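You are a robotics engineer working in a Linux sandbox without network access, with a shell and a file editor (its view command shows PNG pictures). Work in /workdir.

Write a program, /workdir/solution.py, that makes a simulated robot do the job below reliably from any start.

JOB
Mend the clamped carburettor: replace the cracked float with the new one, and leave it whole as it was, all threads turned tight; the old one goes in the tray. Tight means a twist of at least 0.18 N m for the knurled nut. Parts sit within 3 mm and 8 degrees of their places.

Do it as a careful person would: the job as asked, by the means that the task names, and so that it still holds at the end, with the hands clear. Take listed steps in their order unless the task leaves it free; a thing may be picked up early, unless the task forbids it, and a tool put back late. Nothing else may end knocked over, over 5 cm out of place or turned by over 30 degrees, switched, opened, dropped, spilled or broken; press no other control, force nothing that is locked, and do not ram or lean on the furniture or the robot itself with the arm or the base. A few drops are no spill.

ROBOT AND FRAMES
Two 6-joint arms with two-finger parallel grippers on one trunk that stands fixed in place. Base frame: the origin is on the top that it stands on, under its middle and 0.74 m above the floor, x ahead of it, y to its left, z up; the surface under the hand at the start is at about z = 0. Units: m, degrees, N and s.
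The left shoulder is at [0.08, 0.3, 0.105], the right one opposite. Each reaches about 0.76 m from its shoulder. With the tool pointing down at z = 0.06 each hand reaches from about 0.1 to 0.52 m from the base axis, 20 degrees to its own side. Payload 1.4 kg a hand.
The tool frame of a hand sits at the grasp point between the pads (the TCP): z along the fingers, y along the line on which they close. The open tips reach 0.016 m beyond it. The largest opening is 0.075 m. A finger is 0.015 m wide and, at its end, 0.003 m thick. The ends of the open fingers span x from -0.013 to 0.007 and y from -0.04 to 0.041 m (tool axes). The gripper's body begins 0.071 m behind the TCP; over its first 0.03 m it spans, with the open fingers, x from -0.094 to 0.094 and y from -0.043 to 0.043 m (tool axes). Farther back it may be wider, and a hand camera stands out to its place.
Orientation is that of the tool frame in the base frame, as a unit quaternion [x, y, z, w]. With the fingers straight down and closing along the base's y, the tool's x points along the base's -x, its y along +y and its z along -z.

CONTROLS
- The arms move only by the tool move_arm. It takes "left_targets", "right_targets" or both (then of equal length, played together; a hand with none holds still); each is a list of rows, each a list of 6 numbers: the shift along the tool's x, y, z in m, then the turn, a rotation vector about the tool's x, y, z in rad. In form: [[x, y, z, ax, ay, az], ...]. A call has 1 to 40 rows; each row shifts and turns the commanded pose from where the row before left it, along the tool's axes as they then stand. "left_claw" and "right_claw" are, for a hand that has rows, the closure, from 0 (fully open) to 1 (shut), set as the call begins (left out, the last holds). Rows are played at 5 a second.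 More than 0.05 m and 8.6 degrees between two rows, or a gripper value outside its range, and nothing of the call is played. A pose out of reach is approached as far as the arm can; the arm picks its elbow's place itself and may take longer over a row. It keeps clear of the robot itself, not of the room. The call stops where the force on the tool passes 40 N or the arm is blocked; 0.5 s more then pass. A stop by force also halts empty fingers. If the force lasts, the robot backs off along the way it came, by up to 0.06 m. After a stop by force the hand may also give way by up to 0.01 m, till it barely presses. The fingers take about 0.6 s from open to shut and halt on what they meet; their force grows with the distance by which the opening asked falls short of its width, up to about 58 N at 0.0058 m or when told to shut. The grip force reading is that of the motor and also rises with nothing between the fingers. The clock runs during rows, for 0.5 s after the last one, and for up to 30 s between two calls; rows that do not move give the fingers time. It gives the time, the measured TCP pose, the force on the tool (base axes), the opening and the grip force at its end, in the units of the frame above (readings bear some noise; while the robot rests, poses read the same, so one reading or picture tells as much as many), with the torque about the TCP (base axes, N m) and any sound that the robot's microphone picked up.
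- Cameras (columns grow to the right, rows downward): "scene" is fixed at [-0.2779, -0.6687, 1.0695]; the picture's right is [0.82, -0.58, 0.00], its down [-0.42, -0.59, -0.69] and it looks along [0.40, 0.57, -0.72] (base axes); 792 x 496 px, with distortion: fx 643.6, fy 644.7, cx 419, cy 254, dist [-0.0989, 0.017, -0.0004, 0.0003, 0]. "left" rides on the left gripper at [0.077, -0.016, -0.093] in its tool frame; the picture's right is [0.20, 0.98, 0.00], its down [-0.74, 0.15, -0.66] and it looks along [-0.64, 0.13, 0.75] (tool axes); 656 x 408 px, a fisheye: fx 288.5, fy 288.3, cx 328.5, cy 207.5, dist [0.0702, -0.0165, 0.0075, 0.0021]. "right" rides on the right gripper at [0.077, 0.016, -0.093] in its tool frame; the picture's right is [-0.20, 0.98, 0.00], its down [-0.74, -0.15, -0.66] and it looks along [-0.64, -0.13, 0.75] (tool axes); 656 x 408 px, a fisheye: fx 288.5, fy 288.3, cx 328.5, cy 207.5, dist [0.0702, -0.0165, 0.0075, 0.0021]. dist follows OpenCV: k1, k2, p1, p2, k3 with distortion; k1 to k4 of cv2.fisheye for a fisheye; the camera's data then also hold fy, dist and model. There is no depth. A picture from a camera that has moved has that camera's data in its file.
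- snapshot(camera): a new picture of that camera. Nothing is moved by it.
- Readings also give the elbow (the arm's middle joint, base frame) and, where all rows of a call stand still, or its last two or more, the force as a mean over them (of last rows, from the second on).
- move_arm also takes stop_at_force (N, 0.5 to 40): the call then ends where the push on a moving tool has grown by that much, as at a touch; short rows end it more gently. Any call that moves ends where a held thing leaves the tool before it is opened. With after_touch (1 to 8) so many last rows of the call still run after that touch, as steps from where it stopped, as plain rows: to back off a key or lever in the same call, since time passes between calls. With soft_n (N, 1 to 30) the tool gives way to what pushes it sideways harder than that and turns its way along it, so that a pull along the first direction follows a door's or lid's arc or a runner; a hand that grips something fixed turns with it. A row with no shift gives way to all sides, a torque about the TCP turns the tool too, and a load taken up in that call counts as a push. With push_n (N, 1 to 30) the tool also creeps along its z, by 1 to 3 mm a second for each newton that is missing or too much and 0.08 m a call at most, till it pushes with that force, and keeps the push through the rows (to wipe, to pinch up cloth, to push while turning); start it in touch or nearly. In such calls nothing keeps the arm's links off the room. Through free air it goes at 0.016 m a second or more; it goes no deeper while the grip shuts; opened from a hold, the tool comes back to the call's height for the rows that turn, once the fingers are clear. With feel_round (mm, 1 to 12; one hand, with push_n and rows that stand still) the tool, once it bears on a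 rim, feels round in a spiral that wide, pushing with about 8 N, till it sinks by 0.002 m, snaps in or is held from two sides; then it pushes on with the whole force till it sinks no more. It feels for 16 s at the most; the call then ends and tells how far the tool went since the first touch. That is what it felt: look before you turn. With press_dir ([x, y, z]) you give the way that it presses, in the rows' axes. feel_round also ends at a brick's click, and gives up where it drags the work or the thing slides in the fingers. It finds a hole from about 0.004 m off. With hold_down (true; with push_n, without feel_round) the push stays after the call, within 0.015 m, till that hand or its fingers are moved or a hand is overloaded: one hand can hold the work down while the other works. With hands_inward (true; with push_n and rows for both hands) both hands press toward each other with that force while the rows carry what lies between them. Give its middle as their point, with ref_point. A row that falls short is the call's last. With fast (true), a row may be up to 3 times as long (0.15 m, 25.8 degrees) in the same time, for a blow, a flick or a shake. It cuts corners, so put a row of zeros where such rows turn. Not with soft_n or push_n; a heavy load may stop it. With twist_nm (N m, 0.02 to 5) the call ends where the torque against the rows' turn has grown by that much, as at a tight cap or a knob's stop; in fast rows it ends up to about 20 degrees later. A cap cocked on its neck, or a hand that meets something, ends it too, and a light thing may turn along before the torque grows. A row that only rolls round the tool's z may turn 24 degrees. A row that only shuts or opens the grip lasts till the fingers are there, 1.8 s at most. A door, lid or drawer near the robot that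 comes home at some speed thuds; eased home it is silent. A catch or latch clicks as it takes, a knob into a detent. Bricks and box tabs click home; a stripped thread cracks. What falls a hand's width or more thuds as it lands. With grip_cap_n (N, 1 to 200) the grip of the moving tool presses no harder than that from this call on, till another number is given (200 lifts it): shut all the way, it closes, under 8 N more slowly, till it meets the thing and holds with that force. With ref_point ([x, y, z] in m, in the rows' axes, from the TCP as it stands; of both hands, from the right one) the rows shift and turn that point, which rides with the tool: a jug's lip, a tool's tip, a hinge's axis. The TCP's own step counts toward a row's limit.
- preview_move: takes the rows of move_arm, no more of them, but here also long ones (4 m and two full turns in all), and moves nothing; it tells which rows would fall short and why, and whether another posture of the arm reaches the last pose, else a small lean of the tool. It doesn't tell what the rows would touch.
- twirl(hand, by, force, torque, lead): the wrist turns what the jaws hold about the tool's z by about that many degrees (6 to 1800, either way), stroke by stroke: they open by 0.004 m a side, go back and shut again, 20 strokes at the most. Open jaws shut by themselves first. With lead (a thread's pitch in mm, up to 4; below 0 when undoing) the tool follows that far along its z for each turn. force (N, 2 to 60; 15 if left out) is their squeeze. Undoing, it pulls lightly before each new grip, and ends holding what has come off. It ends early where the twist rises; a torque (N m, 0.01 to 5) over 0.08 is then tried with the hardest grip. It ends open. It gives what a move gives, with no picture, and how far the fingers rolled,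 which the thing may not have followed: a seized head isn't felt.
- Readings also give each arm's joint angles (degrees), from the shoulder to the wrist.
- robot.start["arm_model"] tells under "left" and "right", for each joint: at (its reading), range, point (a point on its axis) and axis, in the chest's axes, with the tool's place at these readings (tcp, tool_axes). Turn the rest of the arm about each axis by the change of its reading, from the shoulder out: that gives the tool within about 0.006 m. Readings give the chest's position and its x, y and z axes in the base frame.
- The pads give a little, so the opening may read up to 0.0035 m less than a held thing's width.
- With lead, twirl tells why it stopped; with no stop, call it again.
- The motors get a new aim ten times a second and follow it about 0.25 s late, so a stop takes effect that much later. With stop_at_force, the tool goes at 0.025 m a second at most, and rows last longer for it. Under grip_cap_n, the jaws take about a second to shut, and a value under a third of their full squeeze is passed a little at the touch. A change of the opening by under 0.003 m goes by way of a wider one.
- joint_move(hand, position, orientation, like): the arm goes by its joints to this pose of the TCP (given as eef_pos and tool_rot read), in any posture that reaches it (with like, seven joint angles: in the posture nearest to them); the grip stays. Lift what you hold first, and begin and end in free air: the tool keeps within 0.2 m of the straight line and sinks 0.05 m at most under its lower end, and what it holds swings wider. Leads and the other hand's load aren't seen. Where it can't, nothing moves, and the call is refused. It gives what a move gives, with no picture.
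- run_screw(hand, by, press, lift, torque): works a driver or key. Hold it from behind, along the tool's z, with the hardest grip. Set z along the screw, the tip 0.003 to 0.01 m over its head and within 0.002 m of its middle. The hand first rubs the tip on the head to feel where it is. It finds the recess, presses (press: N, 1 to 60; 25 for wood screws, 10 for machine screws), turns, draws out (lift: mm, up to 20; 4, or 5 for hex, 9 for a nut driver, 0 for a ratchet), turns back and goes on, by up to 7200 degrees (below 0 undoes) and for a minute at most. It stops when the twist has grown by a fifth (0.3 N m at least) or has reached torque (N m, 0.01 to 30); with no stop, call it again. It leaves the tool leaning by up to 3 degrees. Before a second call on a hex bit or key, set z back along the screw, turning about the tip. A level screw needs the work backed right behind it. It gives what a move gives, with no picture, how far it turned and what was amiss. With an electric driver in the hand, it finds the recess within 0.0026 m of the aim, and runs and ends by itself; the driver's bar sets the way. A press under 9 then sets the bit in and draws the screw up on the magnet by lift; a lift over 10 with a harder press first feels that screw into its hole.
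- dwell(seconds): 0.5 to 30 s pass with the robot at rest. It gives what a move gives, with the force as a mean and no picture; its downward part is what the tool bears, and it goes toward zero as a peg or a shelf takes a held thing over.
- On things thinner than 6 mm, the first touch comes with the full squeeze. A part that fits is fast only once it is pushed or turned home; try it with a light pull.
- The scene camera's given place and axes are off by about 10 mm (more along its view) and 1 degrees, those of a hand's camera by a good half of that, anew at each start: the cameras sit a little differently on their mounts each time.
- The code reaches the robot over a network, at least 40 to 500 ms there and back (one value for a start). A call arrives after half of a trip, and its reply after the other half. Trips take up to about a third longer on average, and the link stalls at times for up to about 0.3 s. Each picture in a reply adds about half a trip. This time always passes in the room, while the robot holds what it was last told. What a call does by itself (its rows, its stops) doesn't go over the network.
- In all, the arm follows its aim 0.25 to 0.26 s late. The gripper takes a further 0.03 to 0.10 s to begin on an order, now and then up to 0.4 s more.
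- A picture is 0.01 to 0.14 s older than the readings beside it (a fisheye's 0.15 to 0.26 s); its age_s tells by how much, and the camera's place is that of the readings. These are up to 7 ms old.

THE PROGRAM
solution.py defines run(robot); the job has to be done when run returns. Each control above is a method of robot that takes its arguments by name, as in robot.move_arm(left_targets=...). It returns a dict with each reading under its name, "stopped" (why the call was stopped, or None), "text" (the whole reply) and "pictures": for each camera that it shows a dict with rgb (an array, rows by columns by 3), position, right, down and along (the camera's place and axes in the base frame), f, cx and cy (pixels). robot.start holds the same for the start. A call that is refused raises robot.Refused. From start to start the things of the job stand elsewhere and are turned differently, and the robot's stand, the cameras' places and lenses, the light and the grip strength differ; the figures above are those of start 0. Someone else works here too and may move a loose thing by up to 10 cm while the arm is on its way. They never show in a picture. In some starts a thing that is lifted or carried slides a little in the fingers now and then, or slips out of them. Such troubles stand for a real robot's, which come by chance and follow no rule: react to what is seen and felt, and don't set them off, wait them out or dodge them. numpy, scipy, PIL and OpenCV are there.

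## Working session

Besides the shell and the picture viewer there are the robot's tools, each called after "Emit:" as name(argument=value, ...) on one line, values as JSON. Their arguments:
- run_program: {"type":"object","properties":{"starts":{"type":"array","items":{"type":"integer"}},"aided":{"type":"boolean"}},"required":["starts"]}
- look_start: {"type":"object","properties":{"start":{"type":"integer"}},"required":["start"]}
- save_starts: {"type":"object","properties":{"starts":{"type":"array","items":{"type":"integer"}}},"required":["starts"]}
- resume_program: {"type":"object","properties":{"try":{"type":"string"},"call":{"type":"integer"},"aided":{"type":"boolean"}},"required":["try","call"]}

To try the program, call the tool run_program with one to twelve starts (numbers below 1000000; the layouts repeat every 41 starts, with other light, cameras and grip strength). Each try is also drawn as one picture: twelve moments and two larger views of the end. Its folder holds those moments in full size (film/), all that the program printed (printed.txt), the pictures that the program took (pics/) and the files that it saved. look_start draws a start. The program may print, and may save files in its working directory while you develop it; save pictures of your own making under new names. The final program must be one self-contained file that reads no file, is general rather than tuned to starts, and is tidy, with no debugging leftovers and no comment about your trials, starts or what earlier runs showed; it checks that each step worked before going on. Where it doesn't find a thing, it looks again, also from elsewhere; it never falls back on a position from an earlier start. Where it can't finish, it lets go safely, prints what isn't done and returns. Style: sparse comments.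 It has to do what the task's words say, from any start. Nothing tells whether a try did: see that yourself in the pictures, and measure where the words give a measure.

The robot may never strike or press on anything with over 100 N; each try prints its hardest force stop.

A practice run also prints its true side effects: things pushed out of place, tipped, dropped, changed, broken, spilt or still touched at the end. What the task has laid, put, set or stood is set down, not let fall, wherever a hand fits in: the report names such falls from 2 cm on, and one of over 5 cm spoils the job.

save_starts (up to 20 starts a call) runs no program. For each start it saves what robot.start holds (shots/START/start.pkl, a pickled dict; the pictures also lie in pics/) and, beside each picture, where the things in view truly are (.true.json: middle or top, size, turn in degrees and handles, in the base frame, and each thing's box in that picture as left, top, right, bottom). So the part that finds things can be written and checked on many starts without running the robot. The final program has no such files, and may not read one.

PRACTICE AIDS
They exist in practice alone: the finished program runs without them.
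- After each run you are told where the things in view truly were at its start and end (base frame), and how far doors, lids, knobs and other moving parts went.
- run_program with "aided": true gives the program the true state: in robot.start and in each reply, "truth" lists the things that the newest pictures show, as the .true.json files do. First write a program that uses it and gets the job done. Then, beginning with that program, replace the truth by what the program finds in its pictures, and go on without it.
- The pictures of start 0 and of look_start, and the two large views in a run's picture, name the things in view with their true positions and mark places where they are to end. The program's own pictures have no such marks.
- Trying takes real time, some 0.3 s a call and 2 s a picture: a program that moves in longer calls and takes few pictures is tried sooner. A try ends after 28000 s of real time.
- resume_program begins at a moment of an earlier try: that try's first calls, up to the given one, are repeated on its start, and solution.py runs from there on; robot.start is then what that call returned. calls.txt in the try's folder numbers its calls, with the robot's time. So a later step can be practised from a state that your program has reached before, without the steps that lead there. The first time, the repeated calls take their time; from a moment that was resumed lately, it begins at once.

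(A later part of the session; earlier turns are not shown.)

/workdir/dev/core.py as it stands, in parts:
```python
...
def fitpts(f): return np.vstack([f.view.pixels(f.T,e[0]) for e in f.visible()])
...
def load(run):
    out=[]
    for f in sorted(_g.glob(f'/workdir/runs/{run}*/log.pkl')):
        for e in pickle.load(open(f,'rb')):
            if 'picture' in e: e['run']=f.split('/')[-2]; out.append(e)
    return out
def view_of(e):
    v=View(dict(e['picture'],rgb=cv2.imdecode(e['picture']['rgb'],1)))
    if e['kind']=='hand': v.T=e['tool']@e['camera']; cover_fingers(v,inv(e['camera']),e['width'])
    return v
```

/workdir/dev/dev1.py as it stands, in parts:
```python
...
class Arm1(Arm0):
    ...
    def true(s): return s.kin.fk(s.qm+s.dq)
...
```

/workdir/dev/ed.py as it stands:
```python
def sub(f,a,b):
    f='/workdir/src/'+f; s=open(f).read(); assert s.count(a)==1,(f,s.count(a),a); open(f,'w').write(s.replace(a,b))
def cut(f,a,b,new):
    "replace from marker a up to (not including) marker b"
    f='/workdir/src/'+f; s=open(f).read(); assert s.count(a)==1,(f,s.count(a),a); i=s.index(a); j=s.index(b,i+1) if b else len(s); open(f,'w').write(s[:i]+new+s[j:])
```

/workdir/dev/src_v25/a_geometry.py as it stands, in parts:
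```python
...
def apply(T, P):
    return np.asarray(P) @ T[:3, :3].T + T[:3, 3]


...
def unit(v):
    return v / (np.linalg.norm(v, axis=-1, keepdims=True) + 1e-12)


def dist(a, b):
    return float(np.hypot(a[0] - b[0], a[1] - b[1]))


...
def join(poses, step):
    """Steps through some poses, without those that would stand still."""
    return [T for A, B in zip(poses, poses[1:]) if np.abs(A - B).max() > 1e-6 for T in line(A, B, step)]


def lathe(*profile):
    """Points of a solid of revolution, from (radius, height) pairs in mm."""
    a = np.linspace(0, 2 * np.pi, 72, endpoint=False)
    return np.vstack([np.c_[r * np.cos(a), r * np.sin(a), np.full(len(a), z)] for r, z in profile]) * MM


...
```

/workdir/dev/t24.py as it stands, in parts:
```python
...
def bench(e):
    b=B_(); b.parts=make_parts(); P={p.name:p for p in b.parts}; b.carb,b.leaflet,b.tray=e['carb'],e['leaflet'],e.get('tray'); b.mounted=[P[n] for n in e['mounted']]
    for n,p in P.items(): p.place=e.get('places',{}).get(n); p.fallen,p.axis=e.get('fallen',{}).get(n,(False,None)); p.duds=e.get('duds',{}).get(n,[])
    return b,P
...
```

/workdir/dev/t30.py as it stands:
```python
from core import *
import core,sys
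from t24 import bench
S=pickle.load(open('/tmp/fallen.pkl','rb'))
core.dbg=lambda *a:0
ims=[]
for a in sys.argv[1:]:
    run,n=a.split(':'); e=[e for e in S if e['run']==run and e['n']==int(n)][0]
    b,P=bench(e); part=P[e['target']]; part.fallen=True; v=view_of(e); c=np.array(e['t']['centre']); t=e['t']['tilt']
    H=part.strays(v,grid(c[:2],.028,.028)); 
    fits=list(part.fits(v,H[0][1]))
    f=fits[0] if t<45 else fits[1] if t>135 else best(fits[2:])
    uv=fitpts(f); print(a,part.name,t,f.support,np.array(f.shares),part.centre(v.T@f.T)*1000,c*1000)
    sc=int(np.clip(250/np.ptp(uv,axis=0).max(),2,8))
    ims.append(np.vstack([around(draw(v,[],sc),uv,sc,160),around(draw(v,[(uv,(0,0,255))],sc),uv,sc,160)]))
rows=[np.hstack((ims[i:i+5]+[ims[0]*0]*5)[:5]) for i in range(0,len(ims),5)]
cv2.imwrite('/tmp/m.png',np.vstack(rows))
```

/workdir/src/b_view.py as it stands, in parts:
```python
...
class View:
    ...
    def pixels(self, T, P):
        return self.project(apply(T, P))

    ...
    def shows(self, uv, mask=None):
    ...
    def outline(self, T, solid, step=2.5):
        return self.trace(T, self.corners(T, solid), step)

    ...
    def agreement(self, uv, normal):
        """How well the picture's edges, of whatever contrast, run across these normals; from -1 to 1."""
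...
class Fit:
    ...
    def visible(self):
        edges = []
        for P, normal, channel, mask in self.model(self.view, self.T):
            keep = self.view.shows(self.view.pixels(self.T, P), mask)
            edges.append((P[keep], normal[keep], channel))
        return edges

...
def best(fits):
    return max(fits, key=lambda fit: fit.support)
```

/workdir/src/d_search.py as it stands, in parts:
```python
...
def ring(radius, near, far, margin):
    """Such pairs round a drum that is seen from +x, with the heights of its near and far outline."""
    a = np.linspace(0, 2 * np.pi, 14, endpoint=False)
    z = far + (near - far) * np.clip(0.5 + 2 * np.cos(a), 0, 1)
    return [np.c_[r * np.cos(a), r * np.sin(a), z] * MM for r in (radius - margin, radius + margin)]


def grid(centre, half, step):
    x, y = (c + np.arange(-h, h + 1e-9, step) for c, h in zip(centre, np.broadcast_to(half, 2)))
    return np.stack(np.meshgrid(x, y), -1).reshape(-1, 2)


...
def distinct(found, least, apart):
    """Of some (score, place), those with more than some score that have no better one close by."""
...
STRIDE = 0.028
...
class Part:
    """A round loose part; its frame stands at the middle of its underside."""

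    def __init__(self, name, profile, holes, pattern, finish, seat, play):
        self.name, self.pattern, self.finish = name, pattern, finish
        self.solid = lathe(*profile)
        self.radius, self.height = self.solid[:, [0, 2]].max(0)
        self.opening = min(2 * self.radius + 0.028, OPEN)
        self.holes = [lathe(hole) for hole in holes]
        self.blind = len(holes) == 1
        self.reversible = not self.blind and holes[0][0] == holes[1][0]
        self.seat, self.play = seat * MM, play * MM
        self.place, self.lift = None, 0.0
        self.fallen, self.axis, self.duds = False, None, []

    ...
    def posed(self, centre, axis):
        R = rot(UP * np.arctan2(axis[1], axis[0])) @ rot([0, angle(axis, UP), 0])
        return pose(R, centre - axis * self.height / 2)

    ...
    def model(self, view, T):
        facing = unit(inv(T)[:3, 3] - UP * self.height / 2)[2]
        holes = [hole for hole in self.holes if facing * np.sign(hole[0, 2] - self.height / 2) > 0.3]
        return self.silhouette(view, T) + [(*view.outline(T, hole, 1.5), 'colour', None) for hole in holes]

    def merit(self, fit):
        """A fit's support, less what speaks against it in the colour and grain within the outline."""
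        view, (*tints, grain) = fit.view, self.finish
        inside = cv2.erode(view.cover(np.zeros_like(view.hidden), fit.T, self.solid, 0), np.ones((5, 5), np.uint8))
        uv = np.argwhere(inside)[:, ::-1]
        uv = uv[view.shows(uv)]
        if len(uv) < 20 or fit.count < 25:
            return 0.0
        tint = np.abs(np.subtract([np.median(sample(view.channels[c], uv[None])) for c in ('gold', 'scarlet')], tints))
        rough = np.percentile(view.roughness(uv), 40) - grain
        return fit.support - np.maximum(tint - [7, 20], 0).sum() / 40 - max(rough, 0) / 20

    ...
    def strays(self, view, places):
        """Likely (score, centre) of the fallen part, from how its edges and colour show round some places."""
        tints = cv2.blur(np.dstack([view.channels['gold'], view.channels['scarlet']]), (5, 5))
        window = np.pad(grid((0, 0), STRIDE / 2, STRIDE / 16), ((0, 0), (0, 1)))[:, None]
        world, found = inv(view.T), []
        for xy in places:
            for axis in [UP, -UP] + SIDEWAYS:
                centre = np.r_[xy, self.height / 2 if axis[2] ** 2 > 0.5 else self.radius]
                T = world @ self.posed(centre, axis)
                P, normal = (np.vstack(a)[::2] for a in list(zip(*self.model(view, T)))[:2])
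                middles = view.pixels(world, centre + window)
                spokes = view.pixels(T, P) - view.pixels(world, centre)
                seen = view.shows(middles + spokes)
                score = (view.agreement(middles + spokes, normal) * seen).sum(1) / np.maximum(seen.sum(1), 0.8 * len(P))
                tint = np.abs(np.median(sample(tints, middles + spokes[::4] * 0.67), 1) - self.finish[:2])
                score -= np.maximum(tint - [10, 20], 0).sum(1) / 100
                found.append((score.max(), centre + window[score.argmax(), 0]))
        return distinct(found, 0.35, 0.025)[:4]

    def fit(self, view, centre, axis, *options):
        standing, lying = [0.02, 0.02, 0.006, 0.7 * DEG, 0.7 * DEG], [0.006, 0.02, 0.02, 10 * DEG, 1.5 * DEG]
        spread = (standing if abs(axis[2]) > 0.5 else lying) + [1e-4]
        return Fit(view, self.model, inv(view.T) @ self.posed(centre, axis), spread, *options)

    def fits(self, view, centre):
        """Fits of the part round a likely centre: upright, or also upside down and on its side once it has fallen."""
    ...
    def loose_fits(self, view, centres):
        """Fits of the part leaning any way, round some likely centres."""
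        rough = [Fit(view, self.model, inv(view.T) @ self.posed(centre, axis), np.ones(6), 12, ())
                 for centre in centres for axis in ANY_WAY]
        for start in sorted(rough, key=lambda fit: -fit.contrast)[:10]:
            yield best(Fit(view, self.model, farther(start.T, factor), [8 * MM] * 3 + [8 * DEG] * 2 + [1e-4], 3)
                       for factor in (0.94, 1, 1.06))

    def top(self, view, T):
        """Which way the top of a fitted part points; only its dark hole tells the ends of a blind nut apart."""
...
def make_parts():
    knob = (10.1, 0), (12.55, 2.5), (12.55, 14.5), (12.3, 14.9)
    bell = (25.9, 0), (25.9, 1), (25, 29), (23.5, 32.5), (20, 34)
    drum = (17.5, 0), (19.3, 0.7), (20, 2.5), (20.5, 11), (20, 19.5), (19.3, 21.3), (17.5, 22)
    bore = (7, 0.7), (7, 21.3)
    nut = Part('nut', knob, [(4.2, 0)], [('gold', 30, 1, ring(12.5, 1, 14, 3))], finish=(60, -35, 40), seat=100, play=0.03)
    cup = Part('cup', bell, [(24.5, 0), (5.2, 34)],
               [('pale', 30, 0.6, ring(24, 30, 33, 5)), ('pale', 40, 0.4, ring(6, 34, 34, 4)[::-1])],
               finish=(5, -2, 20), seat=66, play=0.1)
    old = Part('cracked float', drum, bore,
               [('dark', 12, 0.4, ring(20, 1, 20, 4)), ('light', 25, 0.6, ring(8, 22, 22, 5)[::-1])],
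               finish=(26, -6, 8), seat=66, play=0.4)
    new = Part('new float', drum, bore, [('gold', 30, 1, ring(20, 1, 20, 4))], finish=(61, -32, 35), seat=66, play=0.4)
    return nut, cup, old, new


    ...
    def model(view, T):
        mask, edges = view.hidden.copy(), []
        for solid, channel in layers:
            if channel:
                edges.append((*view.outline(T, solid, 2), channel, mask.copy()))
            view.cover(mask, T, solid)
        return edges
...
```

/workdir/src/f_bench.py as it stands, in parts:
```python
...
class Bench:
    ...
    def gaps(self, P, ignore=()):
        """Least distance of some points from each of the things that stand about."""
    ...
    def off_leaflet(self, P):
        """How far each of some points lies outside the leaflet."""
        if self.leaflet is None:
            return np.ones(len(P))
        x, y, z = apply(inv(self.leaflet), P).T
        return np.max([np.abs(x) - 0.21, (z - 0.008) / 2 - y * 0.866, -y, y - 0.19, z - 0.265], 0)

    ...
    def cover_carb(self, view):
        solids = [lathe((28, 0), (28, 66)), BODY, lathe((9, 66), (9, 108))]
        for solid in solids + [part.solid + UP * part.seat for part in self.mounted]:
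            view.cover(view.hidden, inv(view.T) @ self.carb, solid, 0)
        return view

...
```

View /tmp/m.png

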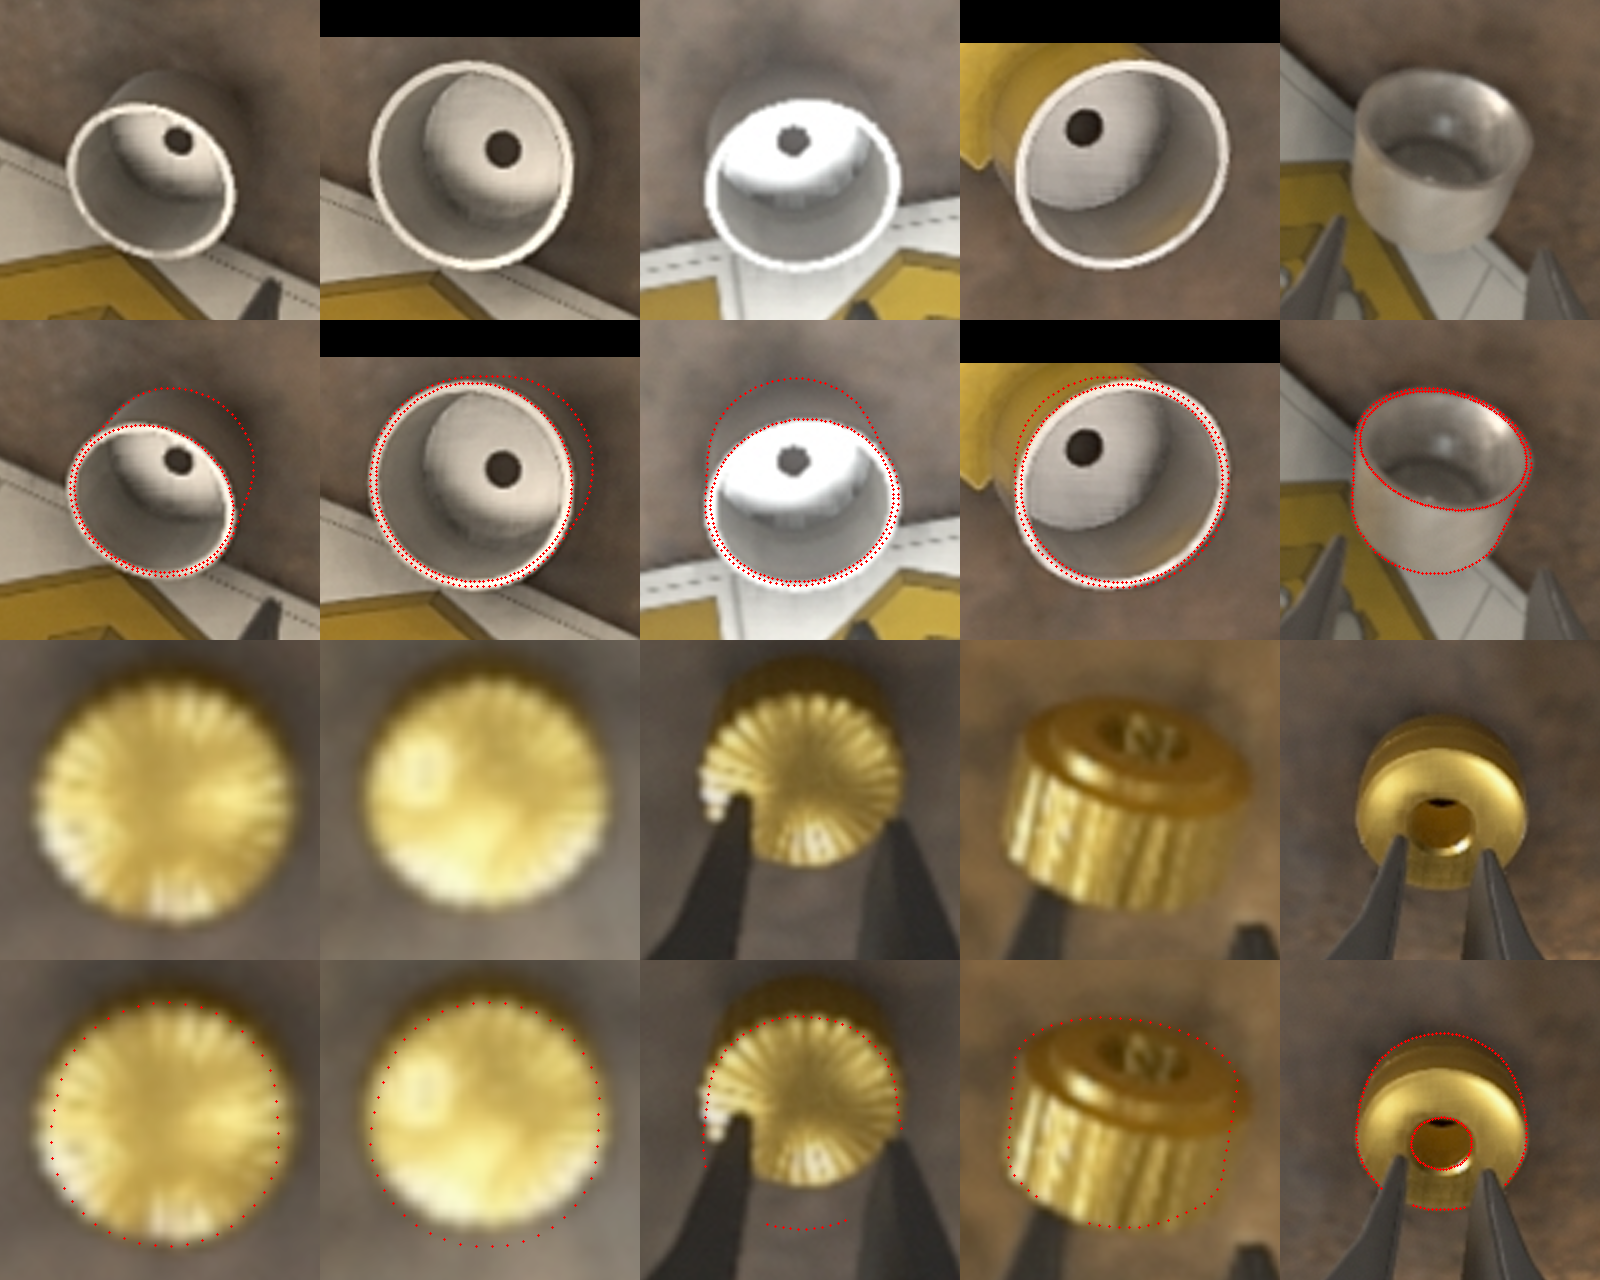

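```bash
cd /workdir/dev; python - <<'E'
from ed import *
sub('d_search.py','''    def __init__(self, name, profile, holes, pattern, finish, seat, play):''','''    def __init__(self, name, profile, holes, rims, pattern, finish, seat, play):''')
sub('d_search.py','''        self.holes = [lathe(hole) for hole in holes]
''','''        self.holes = [lathe(hole) for hole in holes]
        self.rims = [(lathe((r, z)), least, most) for r, z, least, most in rims]
''')
sub('d_search.py','''    def merit(self, fit):''','''    def features(self, view, T):
        """The model with the rims of the part's ends, which stand out more from the bench than its sides do."""
        facing = unit(inv(T)[:3, 3] - UP * self.height / 2)[2]
        return self.model(view, T) + [(*view.outline(T, rim, 1.5), 'colour', None)
                                      for rim, least, most in self.rims if least <= facing <= most]

    def merit(self, fit):''')
sub('d_search.py','zip(*self.model(view, T))','zip(*self.features(view, T))')
sub('d_search.py','return Fit(view, self.model, inv(view.T) @ self.posed(centre, axis), spread, *options)','return Fit(view, self.features, inv(view.T) @ self.posed(centre, axis), spread, *options)')
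cut('d_search.py',"    nut = Part(",'    return nut, cup','''    nut = Part('nut', knob, [(4.2, 0)], [(12.55, 2.5, -1, -0.3), (12.5, 14.9, 0.3, 1)],
               [('gold', 30, 1, ring(12.5, 1, 14, 3))], finish=(60, -35, 40), seat=100, play=0.03)
    cup = Part('cup', bell, [(23.8, 0), (5.2, 34)], [(26.1, 0, -1, -0.3), (5.2, 32.5, -1, -0.8), (23.8, 32.5, 0.3, 1)],
               [('pale', 30, 0.6, ring(24, 30, 33, 5)), ('pale', 40, 0.4, ring(6, 34, 34, 4)[::-1])],
               finish=(5, -2, 20), seat=66, play=0.1)
    old = Part('cracked float', drum, bore, [],
               [('dark', 12, 0.4, ring(20, 1, 20, 4)), ('light', 25, 0.6, ring(8, 22, 22, 5)[::-1])],
               finish=(26, -6, 8), seat=66, play=0.4)
    new = Part('new float', drum, bore, [], [('gold', 30, 1, ring(20, 1, 20, 4))], finish=(61, -32, 35), seat=66, play=0.4)
''')
E
cat > t31.py <<'E'
from core import *
import core,sys
from t24 import bench
from multiprocessing import Pool
S=pickle.load(open('/tmp/fallen.pkl','rb'))
core.dbg=lambda *a:0
def job(e):
    b,P=bench(e); part=P[e['target']]; part.fallen=True; v=view_of(e); c=np.array(e['t']['centre']); t=e['t']['tilt']
    if v.shows(v.pixels(inv(v.T),c+lathe((part.radius*1000,0)))).mean()<.6: return
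    H=[h for h in part.strays(v,grid(c[:2],.014,.028)) if dist(h[1],c)<.035]
    if not H: return dict(run=e['run'],n=e['n'],part=part.name,t=t,fits=[])
    out=[]
    for f in part.fits(v,H[0][1]):
        E=f.visible(); ag=[v.agreement(v.pixels(f.T,P)[None],n)[0] for P,n,_ in E if len(P)]
        T=v.T@f.T
        out.append(dict(T=T,support=f.support,shares=f.shares,count=f.count,merit=part.merit(f),ag=np.concatenate(ag).mean() if ag else 0,ags=[a.mean() for a in ag],ns=[len(a) for a in ag],top=part.top(v,T),z=apply(T,part.solid)[:,2].min(),uv=fitpts(f)))
    return dict(run=e['run'],n=e['n'],part=part.name,t=t,fits=out,score=H[0][0],close=e['tool'][2,3]<.11)
if __name__=='__main__':
    seen=set(); E=[]
    for e in S:
        c=np.array(e['t']['centre']); key=(e['run'],e['target'],tuple((c*200).round()),tuple((e['tool'][:3,3]*30).round()))
        if key in seen or c[2]>.05 or np.abs(c[:2]-e['tool'][:2,3]).max()>.19: continue
        seen.add(key); E.append(e)
    R=[r for r in Pool(2).map(job,E,1) if r]; pickle.dump(R,open('/tmp/R2.pkl','wb'))
E
cat > t32.py <<'E'
import pickle,numpy as np,sys
np.set_printoptions(precision=2,suppress=True,linewidth=170)
R=pickle.load(open('/tmp/R2.pkl','rb'))
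def cls(z): return 'U' if z>.5 else 'D' if z<-.5 else 's'
F={'merit':lambda f:f['merit'],'ag':lambda f:f['ag'],'groups':lambda f:np.mean(f['shares'] or 0),'aggroups':lambda f:np.mean(f['ags'] or 0),
 'both':lambda f:(f['merit']+f['ag'])/2,'all':lambda f:(f['merit']+f['ag']+np.mean(f['shares'] or 0)+np.mean(f['ags'] or 0))/4}
print('no candidate',[(r['run'],r['n'],r['part']) for r in R if not r['fits']],len(R))
for k,fn in F.items():
  for pen in (0,.05):
    bad=[];m=[]
    for r in R:
        if not r['fits']: continue
        want=cls(np.cos(np.radians(r['t'])))
        same=lambda f: cls(f['top'][2])==want or ('float' in r['part'] and want!='s' and cls(f['top'][2])!='s')
        g=lambda f: fn(f)-pen*(cls(f['top'][2])=='s')
        a=max([g(f) for f in r['fits'] if same(f)] or [0]); b=max([g(f) for f in r['fits'] if not same(f)] or [0]); m.append(a-b)
        if a<b: bad.append('%s:%d%s%s'%(r['run'][-2:],r['n'],r['part'][0],want))
    print(k,pen,len(bad),np.percentile(m,[10,25,50]),' '.join(bad))
E
export OMP_NUM_THREADS=1 OPENBLAS_NUM_THREADS=1; python t31.py; python t32.py; python t30.py 025_start53:116 025_start53:142 025_start43:122 025_start35:91 025_start57:78 023_start41:69 023_start46:173 023_start41:71 023_start44:79 023_start41:100
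```

```text
no candidate [('022_start61', 103, 'nut'), ('022_start61', 105, 'nut'), ('023_start44', 79, 'nut')] 127
merit 0 11 [0.08 0.18 0.27] 61:137nU 50:175nD 50:203nD 35:67cD 35:71cD 35:75cD 35:77cD 35:91cD 35:98cD 43:132cD 43:148cD
merit 0.05 11 [0.09 0.19 0.28] 61:137nU 50:175nD 50:203nD 35:67cD 35:71cD 35:75cD 35:77cD 35:91cD 35:98cD 43:132cD 43:148cD
ag 0 7 [0.05 0.1  0.17] 61:137nU 50:175nD 50:203nD 35:67cD 35:71cD 35:91cD 43:148cD
ag 0.05 7 [0.05 0.11 0.18] 61:137nU 50:175nD 50:203nD 35:67cD 35:71cD 35:91cD 43:148cD
groups 0 11 [0.05 0.2  0.29] 61:137nU 42:100nU 50:175nD 50:203nD 35:67cD 35:71cD 35:75cD 35:77cD 35:91cD 35:98cD 43:148cD
groups 0.05 11 [0.08 0.21 0.31] 61:137nU 42:100nU 50:175nD 50:203nD 35:67cD 35:71cD 35:75cD 35:77cD 35:91cD 35:98cD 43:148cD
aggroups 0 7 [0.09 0.17 0.23] 61:137nU 50:203nD 35:67cD 35:71cD 35:77cD 35:91cD 43:148cD
aggroups 0.05 6 [0.09 0.18 0.25] 61:137nU 50:203nD 35:67cD 35:71cD 35:91cD 43:148cD
both 0 8 [0.08 0.15 0.22] 61:137nU 50:175nD 50:203nD 35:67cD 35:71cD 35:91cD 35:98cD 43:148cD
both 0.05 8 [0.08 0.16 0.23] 61:137nU 50:175nD 50:203nD 35:67cD 35:71cD 35:91cD 35:98cD 43:148cD
all 0 8 [0.1  0.18 0.24] 61:137nU 50:175nD 50:203nD 35:67cD 35:71cD 35:75cD 35:91cD 43:148cD
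all 0.05 7 [0.11 0.19 0.26] 61:137nU 50:175nD 50:203nD 35:67cD 35:71cD 35:91cD 43:148cD
025_start53:116 cup 180 0.8765060240963856 [0.7  0.88 1.   1.  ] [297.77 309.92   6.38] [303. 313.  17.]
025_start53:142 cup 180 0.9541062801932367 [0.83 1.   1.   1.  ] [298.93 308.52  12.83] [303. 313.  17.]
025_start43:122 cup 180 0.7783783783783784 [0.69 0.66 1.   0.57] [299.04 233.83  12.13] [303. 227.  17.]
025_start35:91 cup 164 0.5277108433734939 [0.4  0.67 0.54 0.27] [162.06 102.67   7.65] [153. 102.  23.]
025_start57:78 cup 90 0.6629213483146067 [0.81 0.41 0.75] [252.85 294.21  19.16] [259. 292.  25.]
023_start41:69 nut 0 0.9210526315789473 [0.82 1.  ] [237.39 151.43  10.07] [243. 152.   8.]
023_start46:173 nut 0 0.9074074074074074 [0.8 1. ] [ 187.41 -438.99    6.12] [ 198. -441.    8.]
023_start41:71 nut 0 0.8344370860927153 [0.8  0.86] [238.55 148.89   6.78] [243. 152.   8.]
023_start44:79 nut 90 0.8333333333333334 [0.66 1.  ] [162.95 438.64  11.8 ] [164. 440.  13.]
023_start41:100 cup 0 0.7511520737327189 [0.81 0.82 0.68] [244.76 154.65   9.05] [251. 158.  17.]
```

View /tmp/m.png

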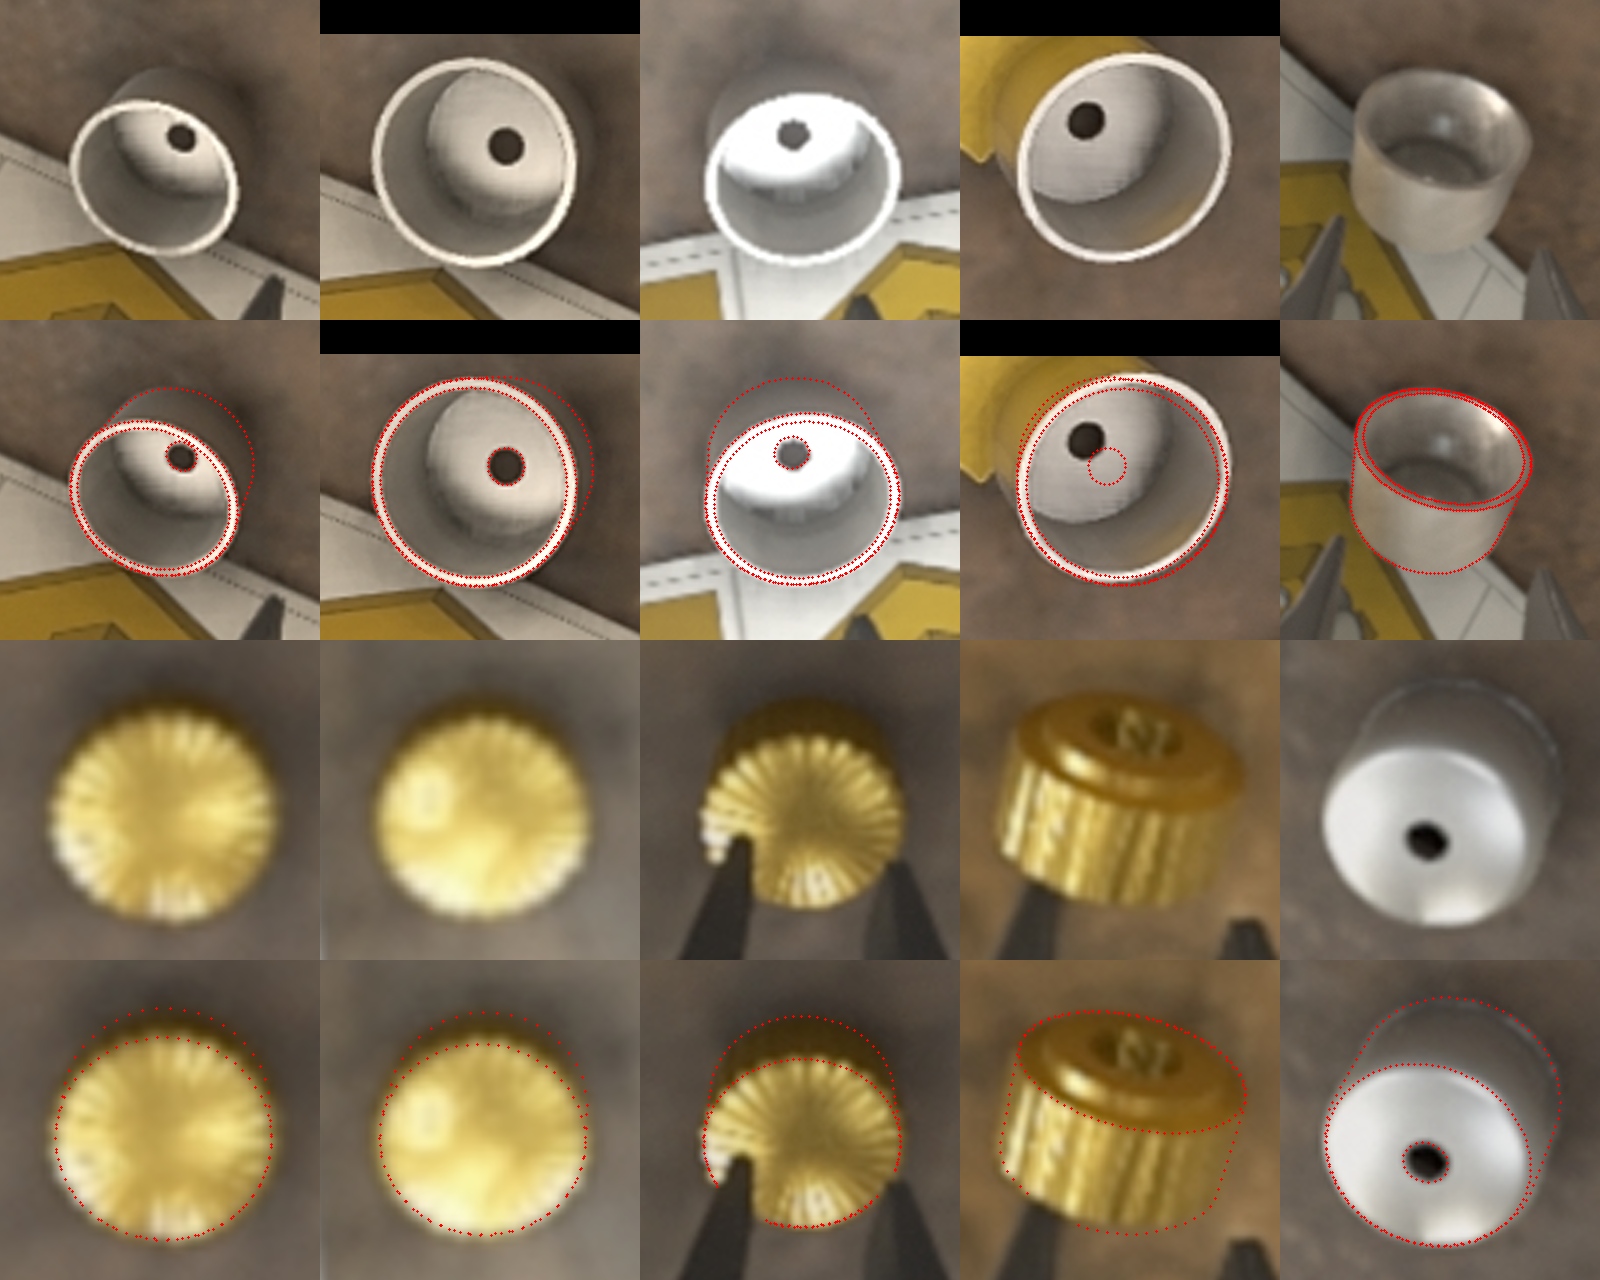

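```bash
cd /workdir/dev; python - <<'E'
from ed import *
sub('d_search.py','''rough = [Fit(view, self.model, inv''','''rough = [Fit(view, self.features, inv''')
sub('d_search.py','''yield best(Fit(view, self.model, farther''','''yield best(Fit(view, self.features, farther''')
sub('d_search.py','distinct(found, 0.35, 0.025)[:4]','distinct(found, 0.25, 0.025)[:4]')
E
cat > t33.py <<'E'
from core import *
import core,sys,time,os
from t24 import bench
from multiprocessing import Pool
S=pickle.load(open('/tmp/fallen.pkl','rb'))
core.dbg=lambda *a:0
def metrics(b,part,v,f,loose):
    E=f.visible(); ag=[v.agreement(v.pixels(f.T,P)[None],n)[0] for P,n,_ in E if len(P)]; T=v.T@f.T
    full=sum(len(m[0]) for m in part.features(v,f.T))
    return dict(T=T,centre=part.centre(T),loose=loose,support=f.support,shares=f.shares,count=f.count,full=full,merit=part.merit(f),ags=[a.mean() for a in ag],ns=[len(a) for a in ag],top=part.top(v,T),z=apply(T,part.solid)[:,2].min(),
        gap=b.gaps(apply(T,part.solid),[part]).min())
def job(e):
    b,P=bench(e); b.arms=[]; part=P[e['target']]; part.fallen=True; part.duds=[]; v=view_of(e); c=np.array(e['t']['centre'])
    vis=v.shows(v.pixels(inv(v.T),c+lathe((part.radius*1000,0)))).mean()
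    close=e['tool'][2,3]<.11 and dist(c,e['tool'][:3,3])<.06
    places=grid(c[:2]+[.004,-.003],.03,STRIDE) if close else grid(e['tool'][:2,3],.18,STRIDE)
    if not close: b.cover_carb(v)
    others=[p for p in b.parts if p is not part and p.place is not None and not p.fallen and abs(p.finish[0]-part.finish[0])<10]
    out=[]
    for score,centre in part.strays(v,places[b.off_leaflet(np.pad(places,((0,0),(0,1))))>-.02]):
        if any(dist(centre,p.place)<p.radius+part.radius/2 for p in others): continue
        out+=[dict(metrics(b,part,v,f,0),score=score) for f in part.fits(v,centre)]+[dict(metrics(b,part,v,f,1),score=score) for f in part.loose_fits(v,[centre])]
    return dict(run=e['run'],n=e['n'],part=part.name,t=e['t']['tilt'],c=c,fits=out,close=close,vis=vis,inside=np.abs(c[:2]-e['tool'][:2,3]).max()<.19,known='places' in e)
if __name__=='__main__':
    R=pickle.load(open('/tmp/R3.pkl','rb')) if os.path.exists('/tmp/R3.pkl') else []
    have={(r['run'],r['n'],r['part']) for r in R}; seen=set(); E=[]
    for e in S:
        c=np.array(e['t']['centre']); key=(e['run'],e['target'],tuple((c*200).round()),tuple((e['tool'][:3,3]*30).round()))
        if key in seen or c[2]>.05: continue
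        seen.add(key)
        if (e['run'],e['n'],e['target']) not in have: E.append(e)
    print(len(E),flush=True); R+=Pool(2).map(job,E,1); pickle.dump(R,open('/tmp/R3.pkl','wb'))
E
export OMP_NUM_THREADS=1 OPENBLAS_NUM_THREADS=1; rm -f /tmp/R3.pkl; (python t33.py > /tmp/t33.log 2>&1 &) ; cd /workdir; python - <<'E'
import json,glob,collections
import numpy as np
S=collections.defaultdict(list)
for f in glob.glob('shots/*/pics/*scene*.true.json'):
    d=json.load(open(f)); d=d if isinstance(d,list) else d.get('things',d)
    for t in d:
        c=t.get('centre') or t.get('top'); top=t.get('top_z') or (t.get('foot_top_z') or [0,c[2]])[1]
        S[t['name']].append((*c[:2],top))
for k,v in S.items():
    v=np.array(v)
    if v[:,0].min()<.47: print(k,len(v),'top',int(v[:,2].max()*1000),'x',v[:,0].min(),v[:,0].max(),'y',v[:,1].min(),v[:,1].max())
E
```

```text
clamped carburettor 60 top 106 x 0.091 0.249 y -0.145 0.159
new float 60 top 22 x 0.152 0.38 y -0.062 0.359
float cup 60 top 100 x 0.091 0.249 y -0.145 0.159
knurled nut 60 top 115 x 0.091 0.249 y -0.145 0.159
idle screw 56 top 79 x 0.433 0.483 y -0.452 -0.252
choke knob 59 top 54 x 0.398 0.448 y -0.418 -0.218
throttle lever 60 top 47 x 0.42 0.47 y -0.443 -0.243
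carburettor leaflet 54 top 265 x 0.372 0.435 y 0.128 0.369
stripped carburettor 60 top 91 x 0.443 0.493 y -0.408 -0.208
oily cotton waste 60 top 39 x 0.317 0.367 y -0.334 -0.134
big screwdriver 22 top 26 x 0.307 0.307 y -0.411 -0.361
pebble 28 top 9 x 0.162 0.212 y 0.347 0.547
scrap 52 top 4 x 0.159 0.332 y -0.334 -0.011
pilot jet 32 top 93 x 0.445 0.495 y -0.365 -0.265
bowl screw 70 top 8 x 0.46 0.56 y -0.289 -0.089
sweet wrapper 17 top 0 x 0.183 0.233 y 0.359 0.559
tray 4 top 24 x 0.224 0.332 y -0.24 -0.194
```

```bash
cd /workdir; for r in 025_start10 025_start55 025_start58; do echo "=== $r"; grep -n '>>>' runs/$r/dbg.txt | cut -c1-140; done; echo; n=$(grep -m1 'missed the new' runs/025_start10/dbg.txt | sed 's/^\[\([0-9]*\).*/\1/'); awk -v n=$n '{c=substr($1,2)+0} c>=n-12 && c<=n+14' runs/025_start10/dbg.txt | grep -v -E 'carb fit|perched' | cut -c1-190
```

```text
=== 025_start10
117:[94 226] >>> Trying again: the fingers missed the new float.
126:[102 240] >>> Trying again: the fingers missed the new float.
139:[112 262] >>> Trying again: the arm was held up.
241:[210 483] >>> The nut took a twist of 0.34 N m.
250:[213 490] >>> FINISHED
=== 025_start55
89:[75 208] >>> Trying again: the fingers missed the cracked float.
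228:[197 508] >>> The nut took a twist of 0.36 N m.
237:[200 517] >>> FINISHED
=== 025_start58
183:[141 370] >>> Trying again: the thread did not catch.
249:[217 559] >>> The nut took a twist of 0.44 N m.
260:[221 564] >>> Trying again: the cup or the nut does not look seated.
270:[225 569] >>> Trying again: the cup or the nut does not look seated.
282:[229 575] >>> Trying again: the carburettor has been moved.
289:[232 585] >>> Trying again: the arm was held up.
294:[234 592] >>> Trying again: the carburettor has been moved.
302:[238 600] >>> Trying again: the cup or the nut does not look seated.
309:[241 611] >>> FINISHED

[85 204]   truth new[246, 175, 0] float[226, 283, 0] knurl[139, 133, 0] crack[187, -183, 4] tray[185, -180, 0]
[85 204] tray 1.0 0.59 205 [ 187.02 -184.32  -10.28]
[85 204] spot cracked float 1.0 [0.86 0.85] 134 [ 186.3  -185.56   10.95] [ 0. -0.  1.] 0.858
[85 204] spot cracked float 0.59 [0.13 0.36] 130 [ 161.96 -225.62    7.54] [-0. -0.  1.] -2.191
[85 204] spot cracked float 0.57 [0.22 0.49] 118 [ 217.34 -204.35    2.19] [-0.  0.  1.] -1.622
[85 204] spot cracked float 0.49 [0.09 0.26] 121 [ 142.93 -151.99    8.73] [ 0. -0.  1.] 0.084
[85 204] == checkpoint 4
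[85 204] ===== fit the new float real 255
[88 215]   truth new[246, 175, 0] float[226, 283, 0] knurl[139, 133, 0] crack[187, -183, 4] tray[185, -180, 0]
[88 215] spot new float 1.0 [0.71 0.44] 104 [254.75 173.82   6.96] [-0.  0.  1.] 0.625
[88 215] spot new float 0.41 [0.59 0.  ] 17 [235.    55.93  11.65] [0. 0. 1.] 0.0
[88 215] plan new float -62.913 0.0 [-0.  0.  1.]
[90 219]   truth new[246, 175, 0] float[226, 283, 0] knurl[139, 133, 0] crack[187, -183, 4] tray[185, -180, 0]
[90 219] spot new float 1.0 [0.87 0.77] 156 [252.21 172.54  18.87] [-0.01  0.    1.  ] 0.84
[91 222] near new float miss [ 0.53  1.08 17.2 ]
[92 223] grasp new float miss [-0.47  1.69 14.2 ] [-0.3  0.5 -0.5]
[94 226] >>> Trying again: the fingers missed the new float.
[96 229]   truth new[246, 175, 0] float[226, 283, 0] knurl[139, 133, 0] crack[187, -183, 4] tray[185, -180, 0]
[96 229] spot new float 1.0 [0.74 0.39] 106 [254.41 173.96   5.66] [-0.  0.  1.] 0.632
[96 229] spot new float 0.41 [0.48 0.  ] 21 [231.66  62.67  23.9 ] [0. 0. 1.] 0.0
[96 229] plan new float -2.93 0.0 [-0.  0.  1.]
[98 233]   truth new[246, 175, 0] float[226, 283, 0] knurl[139, 133, 0] crack[187, -183, 4] tray[185, -180, 0]
[98 233] spot new float 1.0 [0.85 0.81] 158 [252.4  174.83  18.83] [-0.01 -0.    1.  ] 0.835
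[99 235] near new float miss [-3.11  1.91 13.67]
[100 237] grasp new float miss [-1.78  1.01 10.34] [-1.5 -0.3 -1.9]
[102 240] >>> Trying again: the fingers missed the new float.
[104 243]   truth new[246, 175, 0] float[226, 283, 0] knurl[139, 133, 0] crack[187, -183, 4] tray[185, -180, 0]
[104 243] spot new float 1.0 [0.71 0.42] 106 [254.96 173.38   6.08] [-0.  0.  1.] 0.623
[104 243] plan new float -92.975 0.0 [-0.  0.  1.]
[106 247]   truth new[246, 175, 0] float[226, 283, 0] knurl[139, 133, 0] crack[187, -183, 4] tray[185, -180, 0]
[106 247] spot new float 0.99 [0.82 0.6 ] 158 [252.38 170.63  19.17] [0. 0. 1.] 0.753
[106 247] plan new float -33.892 0.0 [0. 0. 1.]
[108 252]   truth new[246, 175, 0] float[226, 283, 0] knurl[139, 133, 0] crack[187, -183, 4] tray[185, -180, 0]
[108 252] spot new float 1.0 [0.9  0.82] 150 [252.72 173.    19.71] [-0.01 -0.    1.  ] 0.873
```

```bash
cd /workdir; awk '{c=substr($1,2)+0} c>=108 && c<=124' runs/025_start10/dbg.txt | grep -v -E 'carb fit|perched' | cut -c1-190; python - <<'E'
import pickle,numpy as np
np.set_printoptions(precision=2,suppress=True,linewidth=170)
F=pickle.load(open('runs/025_start10/follows.pkl','rb'))
for f in F:
    if 86<=f['n']<=118: print(f['n'],f['side'],len(f['Q']),'goal',np.degrees(f['Q'][-1]),'err',np.degrees(f['q']-f['Q'][-1]),'move',np.degrees(f['Q'][-1]-f['Q'][0]).round(0),f['force'])
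E
echo; awk '{c=substr($1,2)+0} c>=68 && c<=80' runs/025_start55/dbg.txt | grep -v -E 'carb fit|perched' | cut -c1-190
```

```text
[108 252]   truth new[246, 175, 0] float[226, 283, 0] knurl[139, 133, 0] crack[187, -183, 4] tray[185, -180, 0]
[108 252] spot new float 1.0 [0.9  0.82] 150 [252.72 173.    19.71] [-0.01 -0.    1.  ] 0.873
[109 255] near new float miss [-3.99  3.42 11.95]
[110 256] grasp new float miss [-1.71  2.15  9.51] [-0.6  0.6 -2.4]
[111 259] shut new float 0.04
[112 262] REPLY move_arm None {'left hand out of reach, approached as far as the arm can': 'row 12 (row 12: joint 4 at its end (1 is at the shoulder); short by 0.005 m and 2.0 degrees)'} wid
[112 262] >>> Trying again: the arm was held up.
[116 266]   truth new[231, 6, 114] float[226, 283, 0] knurl[139, 133, 0] crack[187, -183, 4] tray[185, -180, 0]
[116 266] grip new float [0.9  0.9  0.89 0.3 ] [-3.52 -0.04 31.77] [ 1.37 -0.04 -3.08  1.97  5.56 -0.  ]
[116 266] sight left moved [-1.62 -0.61  0.27] offsets [-0.65  4.03 -5.24  4.96  2.17 -0.48]
[116 266]   HELD ERR new float tool axes [ 0.38  0.7  -1.23]
[117 269] align [-2.    0.91] -7.917
[118 271] align [-1.62  0.38] -6.255
[119 274] align [-0.72  0.28] -4.01
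[120 276] entry [-0.24 -0.54 90.47] [ 0.5 -1.9 -0.5]
[121 278] seat [-0.54 -1.11 66.98] [0.4 1.3 2.8]
86 right 27 goal [-40.04 -13.46 109.71  84.99  91.07  -0.4 ] err [-0.09 -0.33  0.71 -0.7   0.74 -0.19] move [-70.   2. -10.   9.   0. -49.] [-0.6  1.  -0.9]
87 left 17 goal [ 37.84  -3.16 103.35  75.83  87.76   0.52] err [-0.46  0.53 -4.97  3.8  -0.51  0.94] move [ 77.  16. -10.  -5.  -1.  -0.] [-0.2  0.  -0.6]
89 left 13 goal [ 38.45  -2.44 123.49  54.97  87.76 -24.83] err [-0.46 -0.85 -3.51  4.69 -0.2   0.73] move [  1.   0.  25. -25.   1. -26.] [ 0.2  0.5 -0.1]
91 left 7 goal [ 39.08  -0.96 127.77  49.22  87.76 -24.8 ] err [-0.49 -1.16 -2.92  4.29 -0.31 -0.18] move [  1.   2.   8. -10.   0.  -1.] [-1.9  0.6 -0.5]
92 left 4 goal [ 39.21   0.01 129.32  46.7   87.76 -24.68] err [-0.58 -1.21 -2.72  4.49 -0.23  0.03] move [ 1.  2.  4. -7.  0.  0.] [-0.3  0.5 -0.5]
94 left 4 goal [ 39.08  -3.1  122.75  56.36  87.76 -24.8 ] err [-0.38 -0.39 -3.3   4.14 -0.22 -0.08] move [ 0. -2. -4.  5.  0. -0.] [0.1 0.1 0. ]
95 left 10 goal [ 34.41  -3.6  103.8   75.82  87.76   0.52] err [-0.34  1.05 -4.59  3.14 -0.24  0.14] move [ -4.  -0. -16.  15.   0.  25.] [-0.4 -0.7 -0.6]
97 left 12 goal [ 29.16  -2.45 123.8   54.67  87.76  25.86] err [-0.2  -0.62 -2.41  4.48 -0.2  -0.64] move [ -5.   0.  25. -24.   0.  25.] [-1.2  0.  -0.9]
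99 left 6 goal [ 29.21  -1.2  128.04  49.19  87.76  25.83] err [-0.17 -0.86 -2.2   4.13 -0.12  0.17] move [  0.   2.   7. -10.   0.   1.] [-0.7 -0.1 -1.1]
100 left 4 goal [ 29.23   0.13 129.2   46.69  87.76  25.85] err [-0.12 -0.83 -2.05  4.09 -0.07  0.21] move [ 0.  2.  3. -7.  0. -0.] [-1.5 -0.3 -1.9]
102 left 4 goal [ 29.21  -3.34 123.01  56.35  87.76  25.83] err [-0.15 -0.25 -3.38  4.08 -0.06  0.09] move [ 0. -3. -4.  6.  0. -0.] [-0.8 -0.7 -0.6]
103 left 10 goal [ 33.9   -3.84 104.04  75.82  87.76   0.52] err [-0.45  1.38 -4.61  3.38 -0.06  0.34] move [  5.  -0. -16.  15.   0. -25.] [ 1.8 -0.4 -0.9]
105 left 16 goal [ 42.37  -5.35 126.63  54.75  87.76 -50.96] err [-0.57 -0.1  -2.57  4.41 -0.11  0.94] move [  9.  -3.  27. -24.   0. -52.] [-0.1  0.2 -1. ]
107 left 18 goal [ 34.77  -2.1  120.26  57.86  87.76   0.52] err [-0.14 -0.12 -2.34  4.24 -0.2  -0.65] move [-7.  3. -4. -1.  0. 51.] [-1.2 -0.2 -2. ]
109 left 7 goal [ 34.24   0.05 126.46  49.51  87.76   0.52] err [-0.32 -0.56 -1.98  4.09 -0.13  0.31] move [ -0.   2.   9. -13.   0.   1.] [-0.1  0.4 -0.8]
110 left 4 goal [ 34.31   1.52 127.43  47.07  87.76   0.59] err [-0.44 -0.9  -1.69  3.9  -0.17  0.09] move [ 0.  2.  3. -7.  0. -0.] [-0.6  0.6 -2.4]
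112 left 13 goal [60.17 24.19 69.18 83.98 87.76  0.52] err [ 0.53 -0.61 -2.11  2.34 -0.38 -0.07] move [ 26.  24. -56.  33.   0.  -0.] [-3.   3.8 -3.3]
113 left 2 goal [60.7  23.58 67.08 85.5  87.39  0.45] err [-0.2   0.32 -0.52  0.89 -0.06 -0.35] move [ 0.  0.  0. -1.  0.  0.] [-1.1  2.3 -1. ]
115 left 8 goal [56.72 22.62 71.53 83.06 87.17 27.07] err [ 0.12  0.29  0.29 -0.29 -0.   -1.16] move [-4. -1.  5. -3. -0. 27.] [ 0.6 -1.1  0.4]
117 left 6 goal [56.53 22.01 74.04 81.06 87.28 27.08] err [ 0.13  0.74  0.95 -0.44 -0.12 -0.06] move [-0. -1.  2. -2.  0.  1.] [-1.5  1.7 -1.3]
118 left 9 goal [56.47 22.21 73.75 81.15 87.28 27.01] err [ 0.18  0.39  1.04 -0.49 -0.14 -0.  ] move [-0. -1. -1.  1.  0. -0.] [ 0.4  0.1 -1. ]

[70 197]   truth new[221, 167, 0] float[229, 276, 0] knurl[285, 90, 0] crack[156, 14, 66] tray[210, -201, 0]
[70 197] plate 0.924 [0.15 0.01] 150.0
[70 197] sight right moved [-5.28 14.9  -0.42] offsets [ 3.04  2.46 -3.53  0.24  2.6  -1.89]
[70 197] gauge cracked float 0.75 112 [-0.28  0.36  1.13] 0.725
[71 200] near cracked float miss [ 0.16  0.24 -6.42]
[72 202] grasp cracked float miss [ 0.07 -0.94 -5.2 ] [ 0.3  1.3 -0.1]
[73 204] shut cracked float 0.052
[75 208] >>> Trying again: the fingers missed the cracked float.
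[77 210]   truth new[221, 167, 0] float[229, 276, 0] knurl[285, 90, 0] crack[156, 14, 66] tray[210, -201, 0]
[77 210] sight right moved [-0.75 -1.01 -0.44] offsets [ 3.08  1.88 -2.65 -0.3   2.62 -1.68]
[77 210] gauge cracked float 0.802 111 [-0.05  0.2   0.42] 0.802
[78 213] near cracked float miss [-1.01 -0.44 -5.77]
[79 215] grasp cracked float miss [-0.16  0.93 -0.26] [-0.4 -0.8  0.2]
[80 218] shut cracked float 0.04
```

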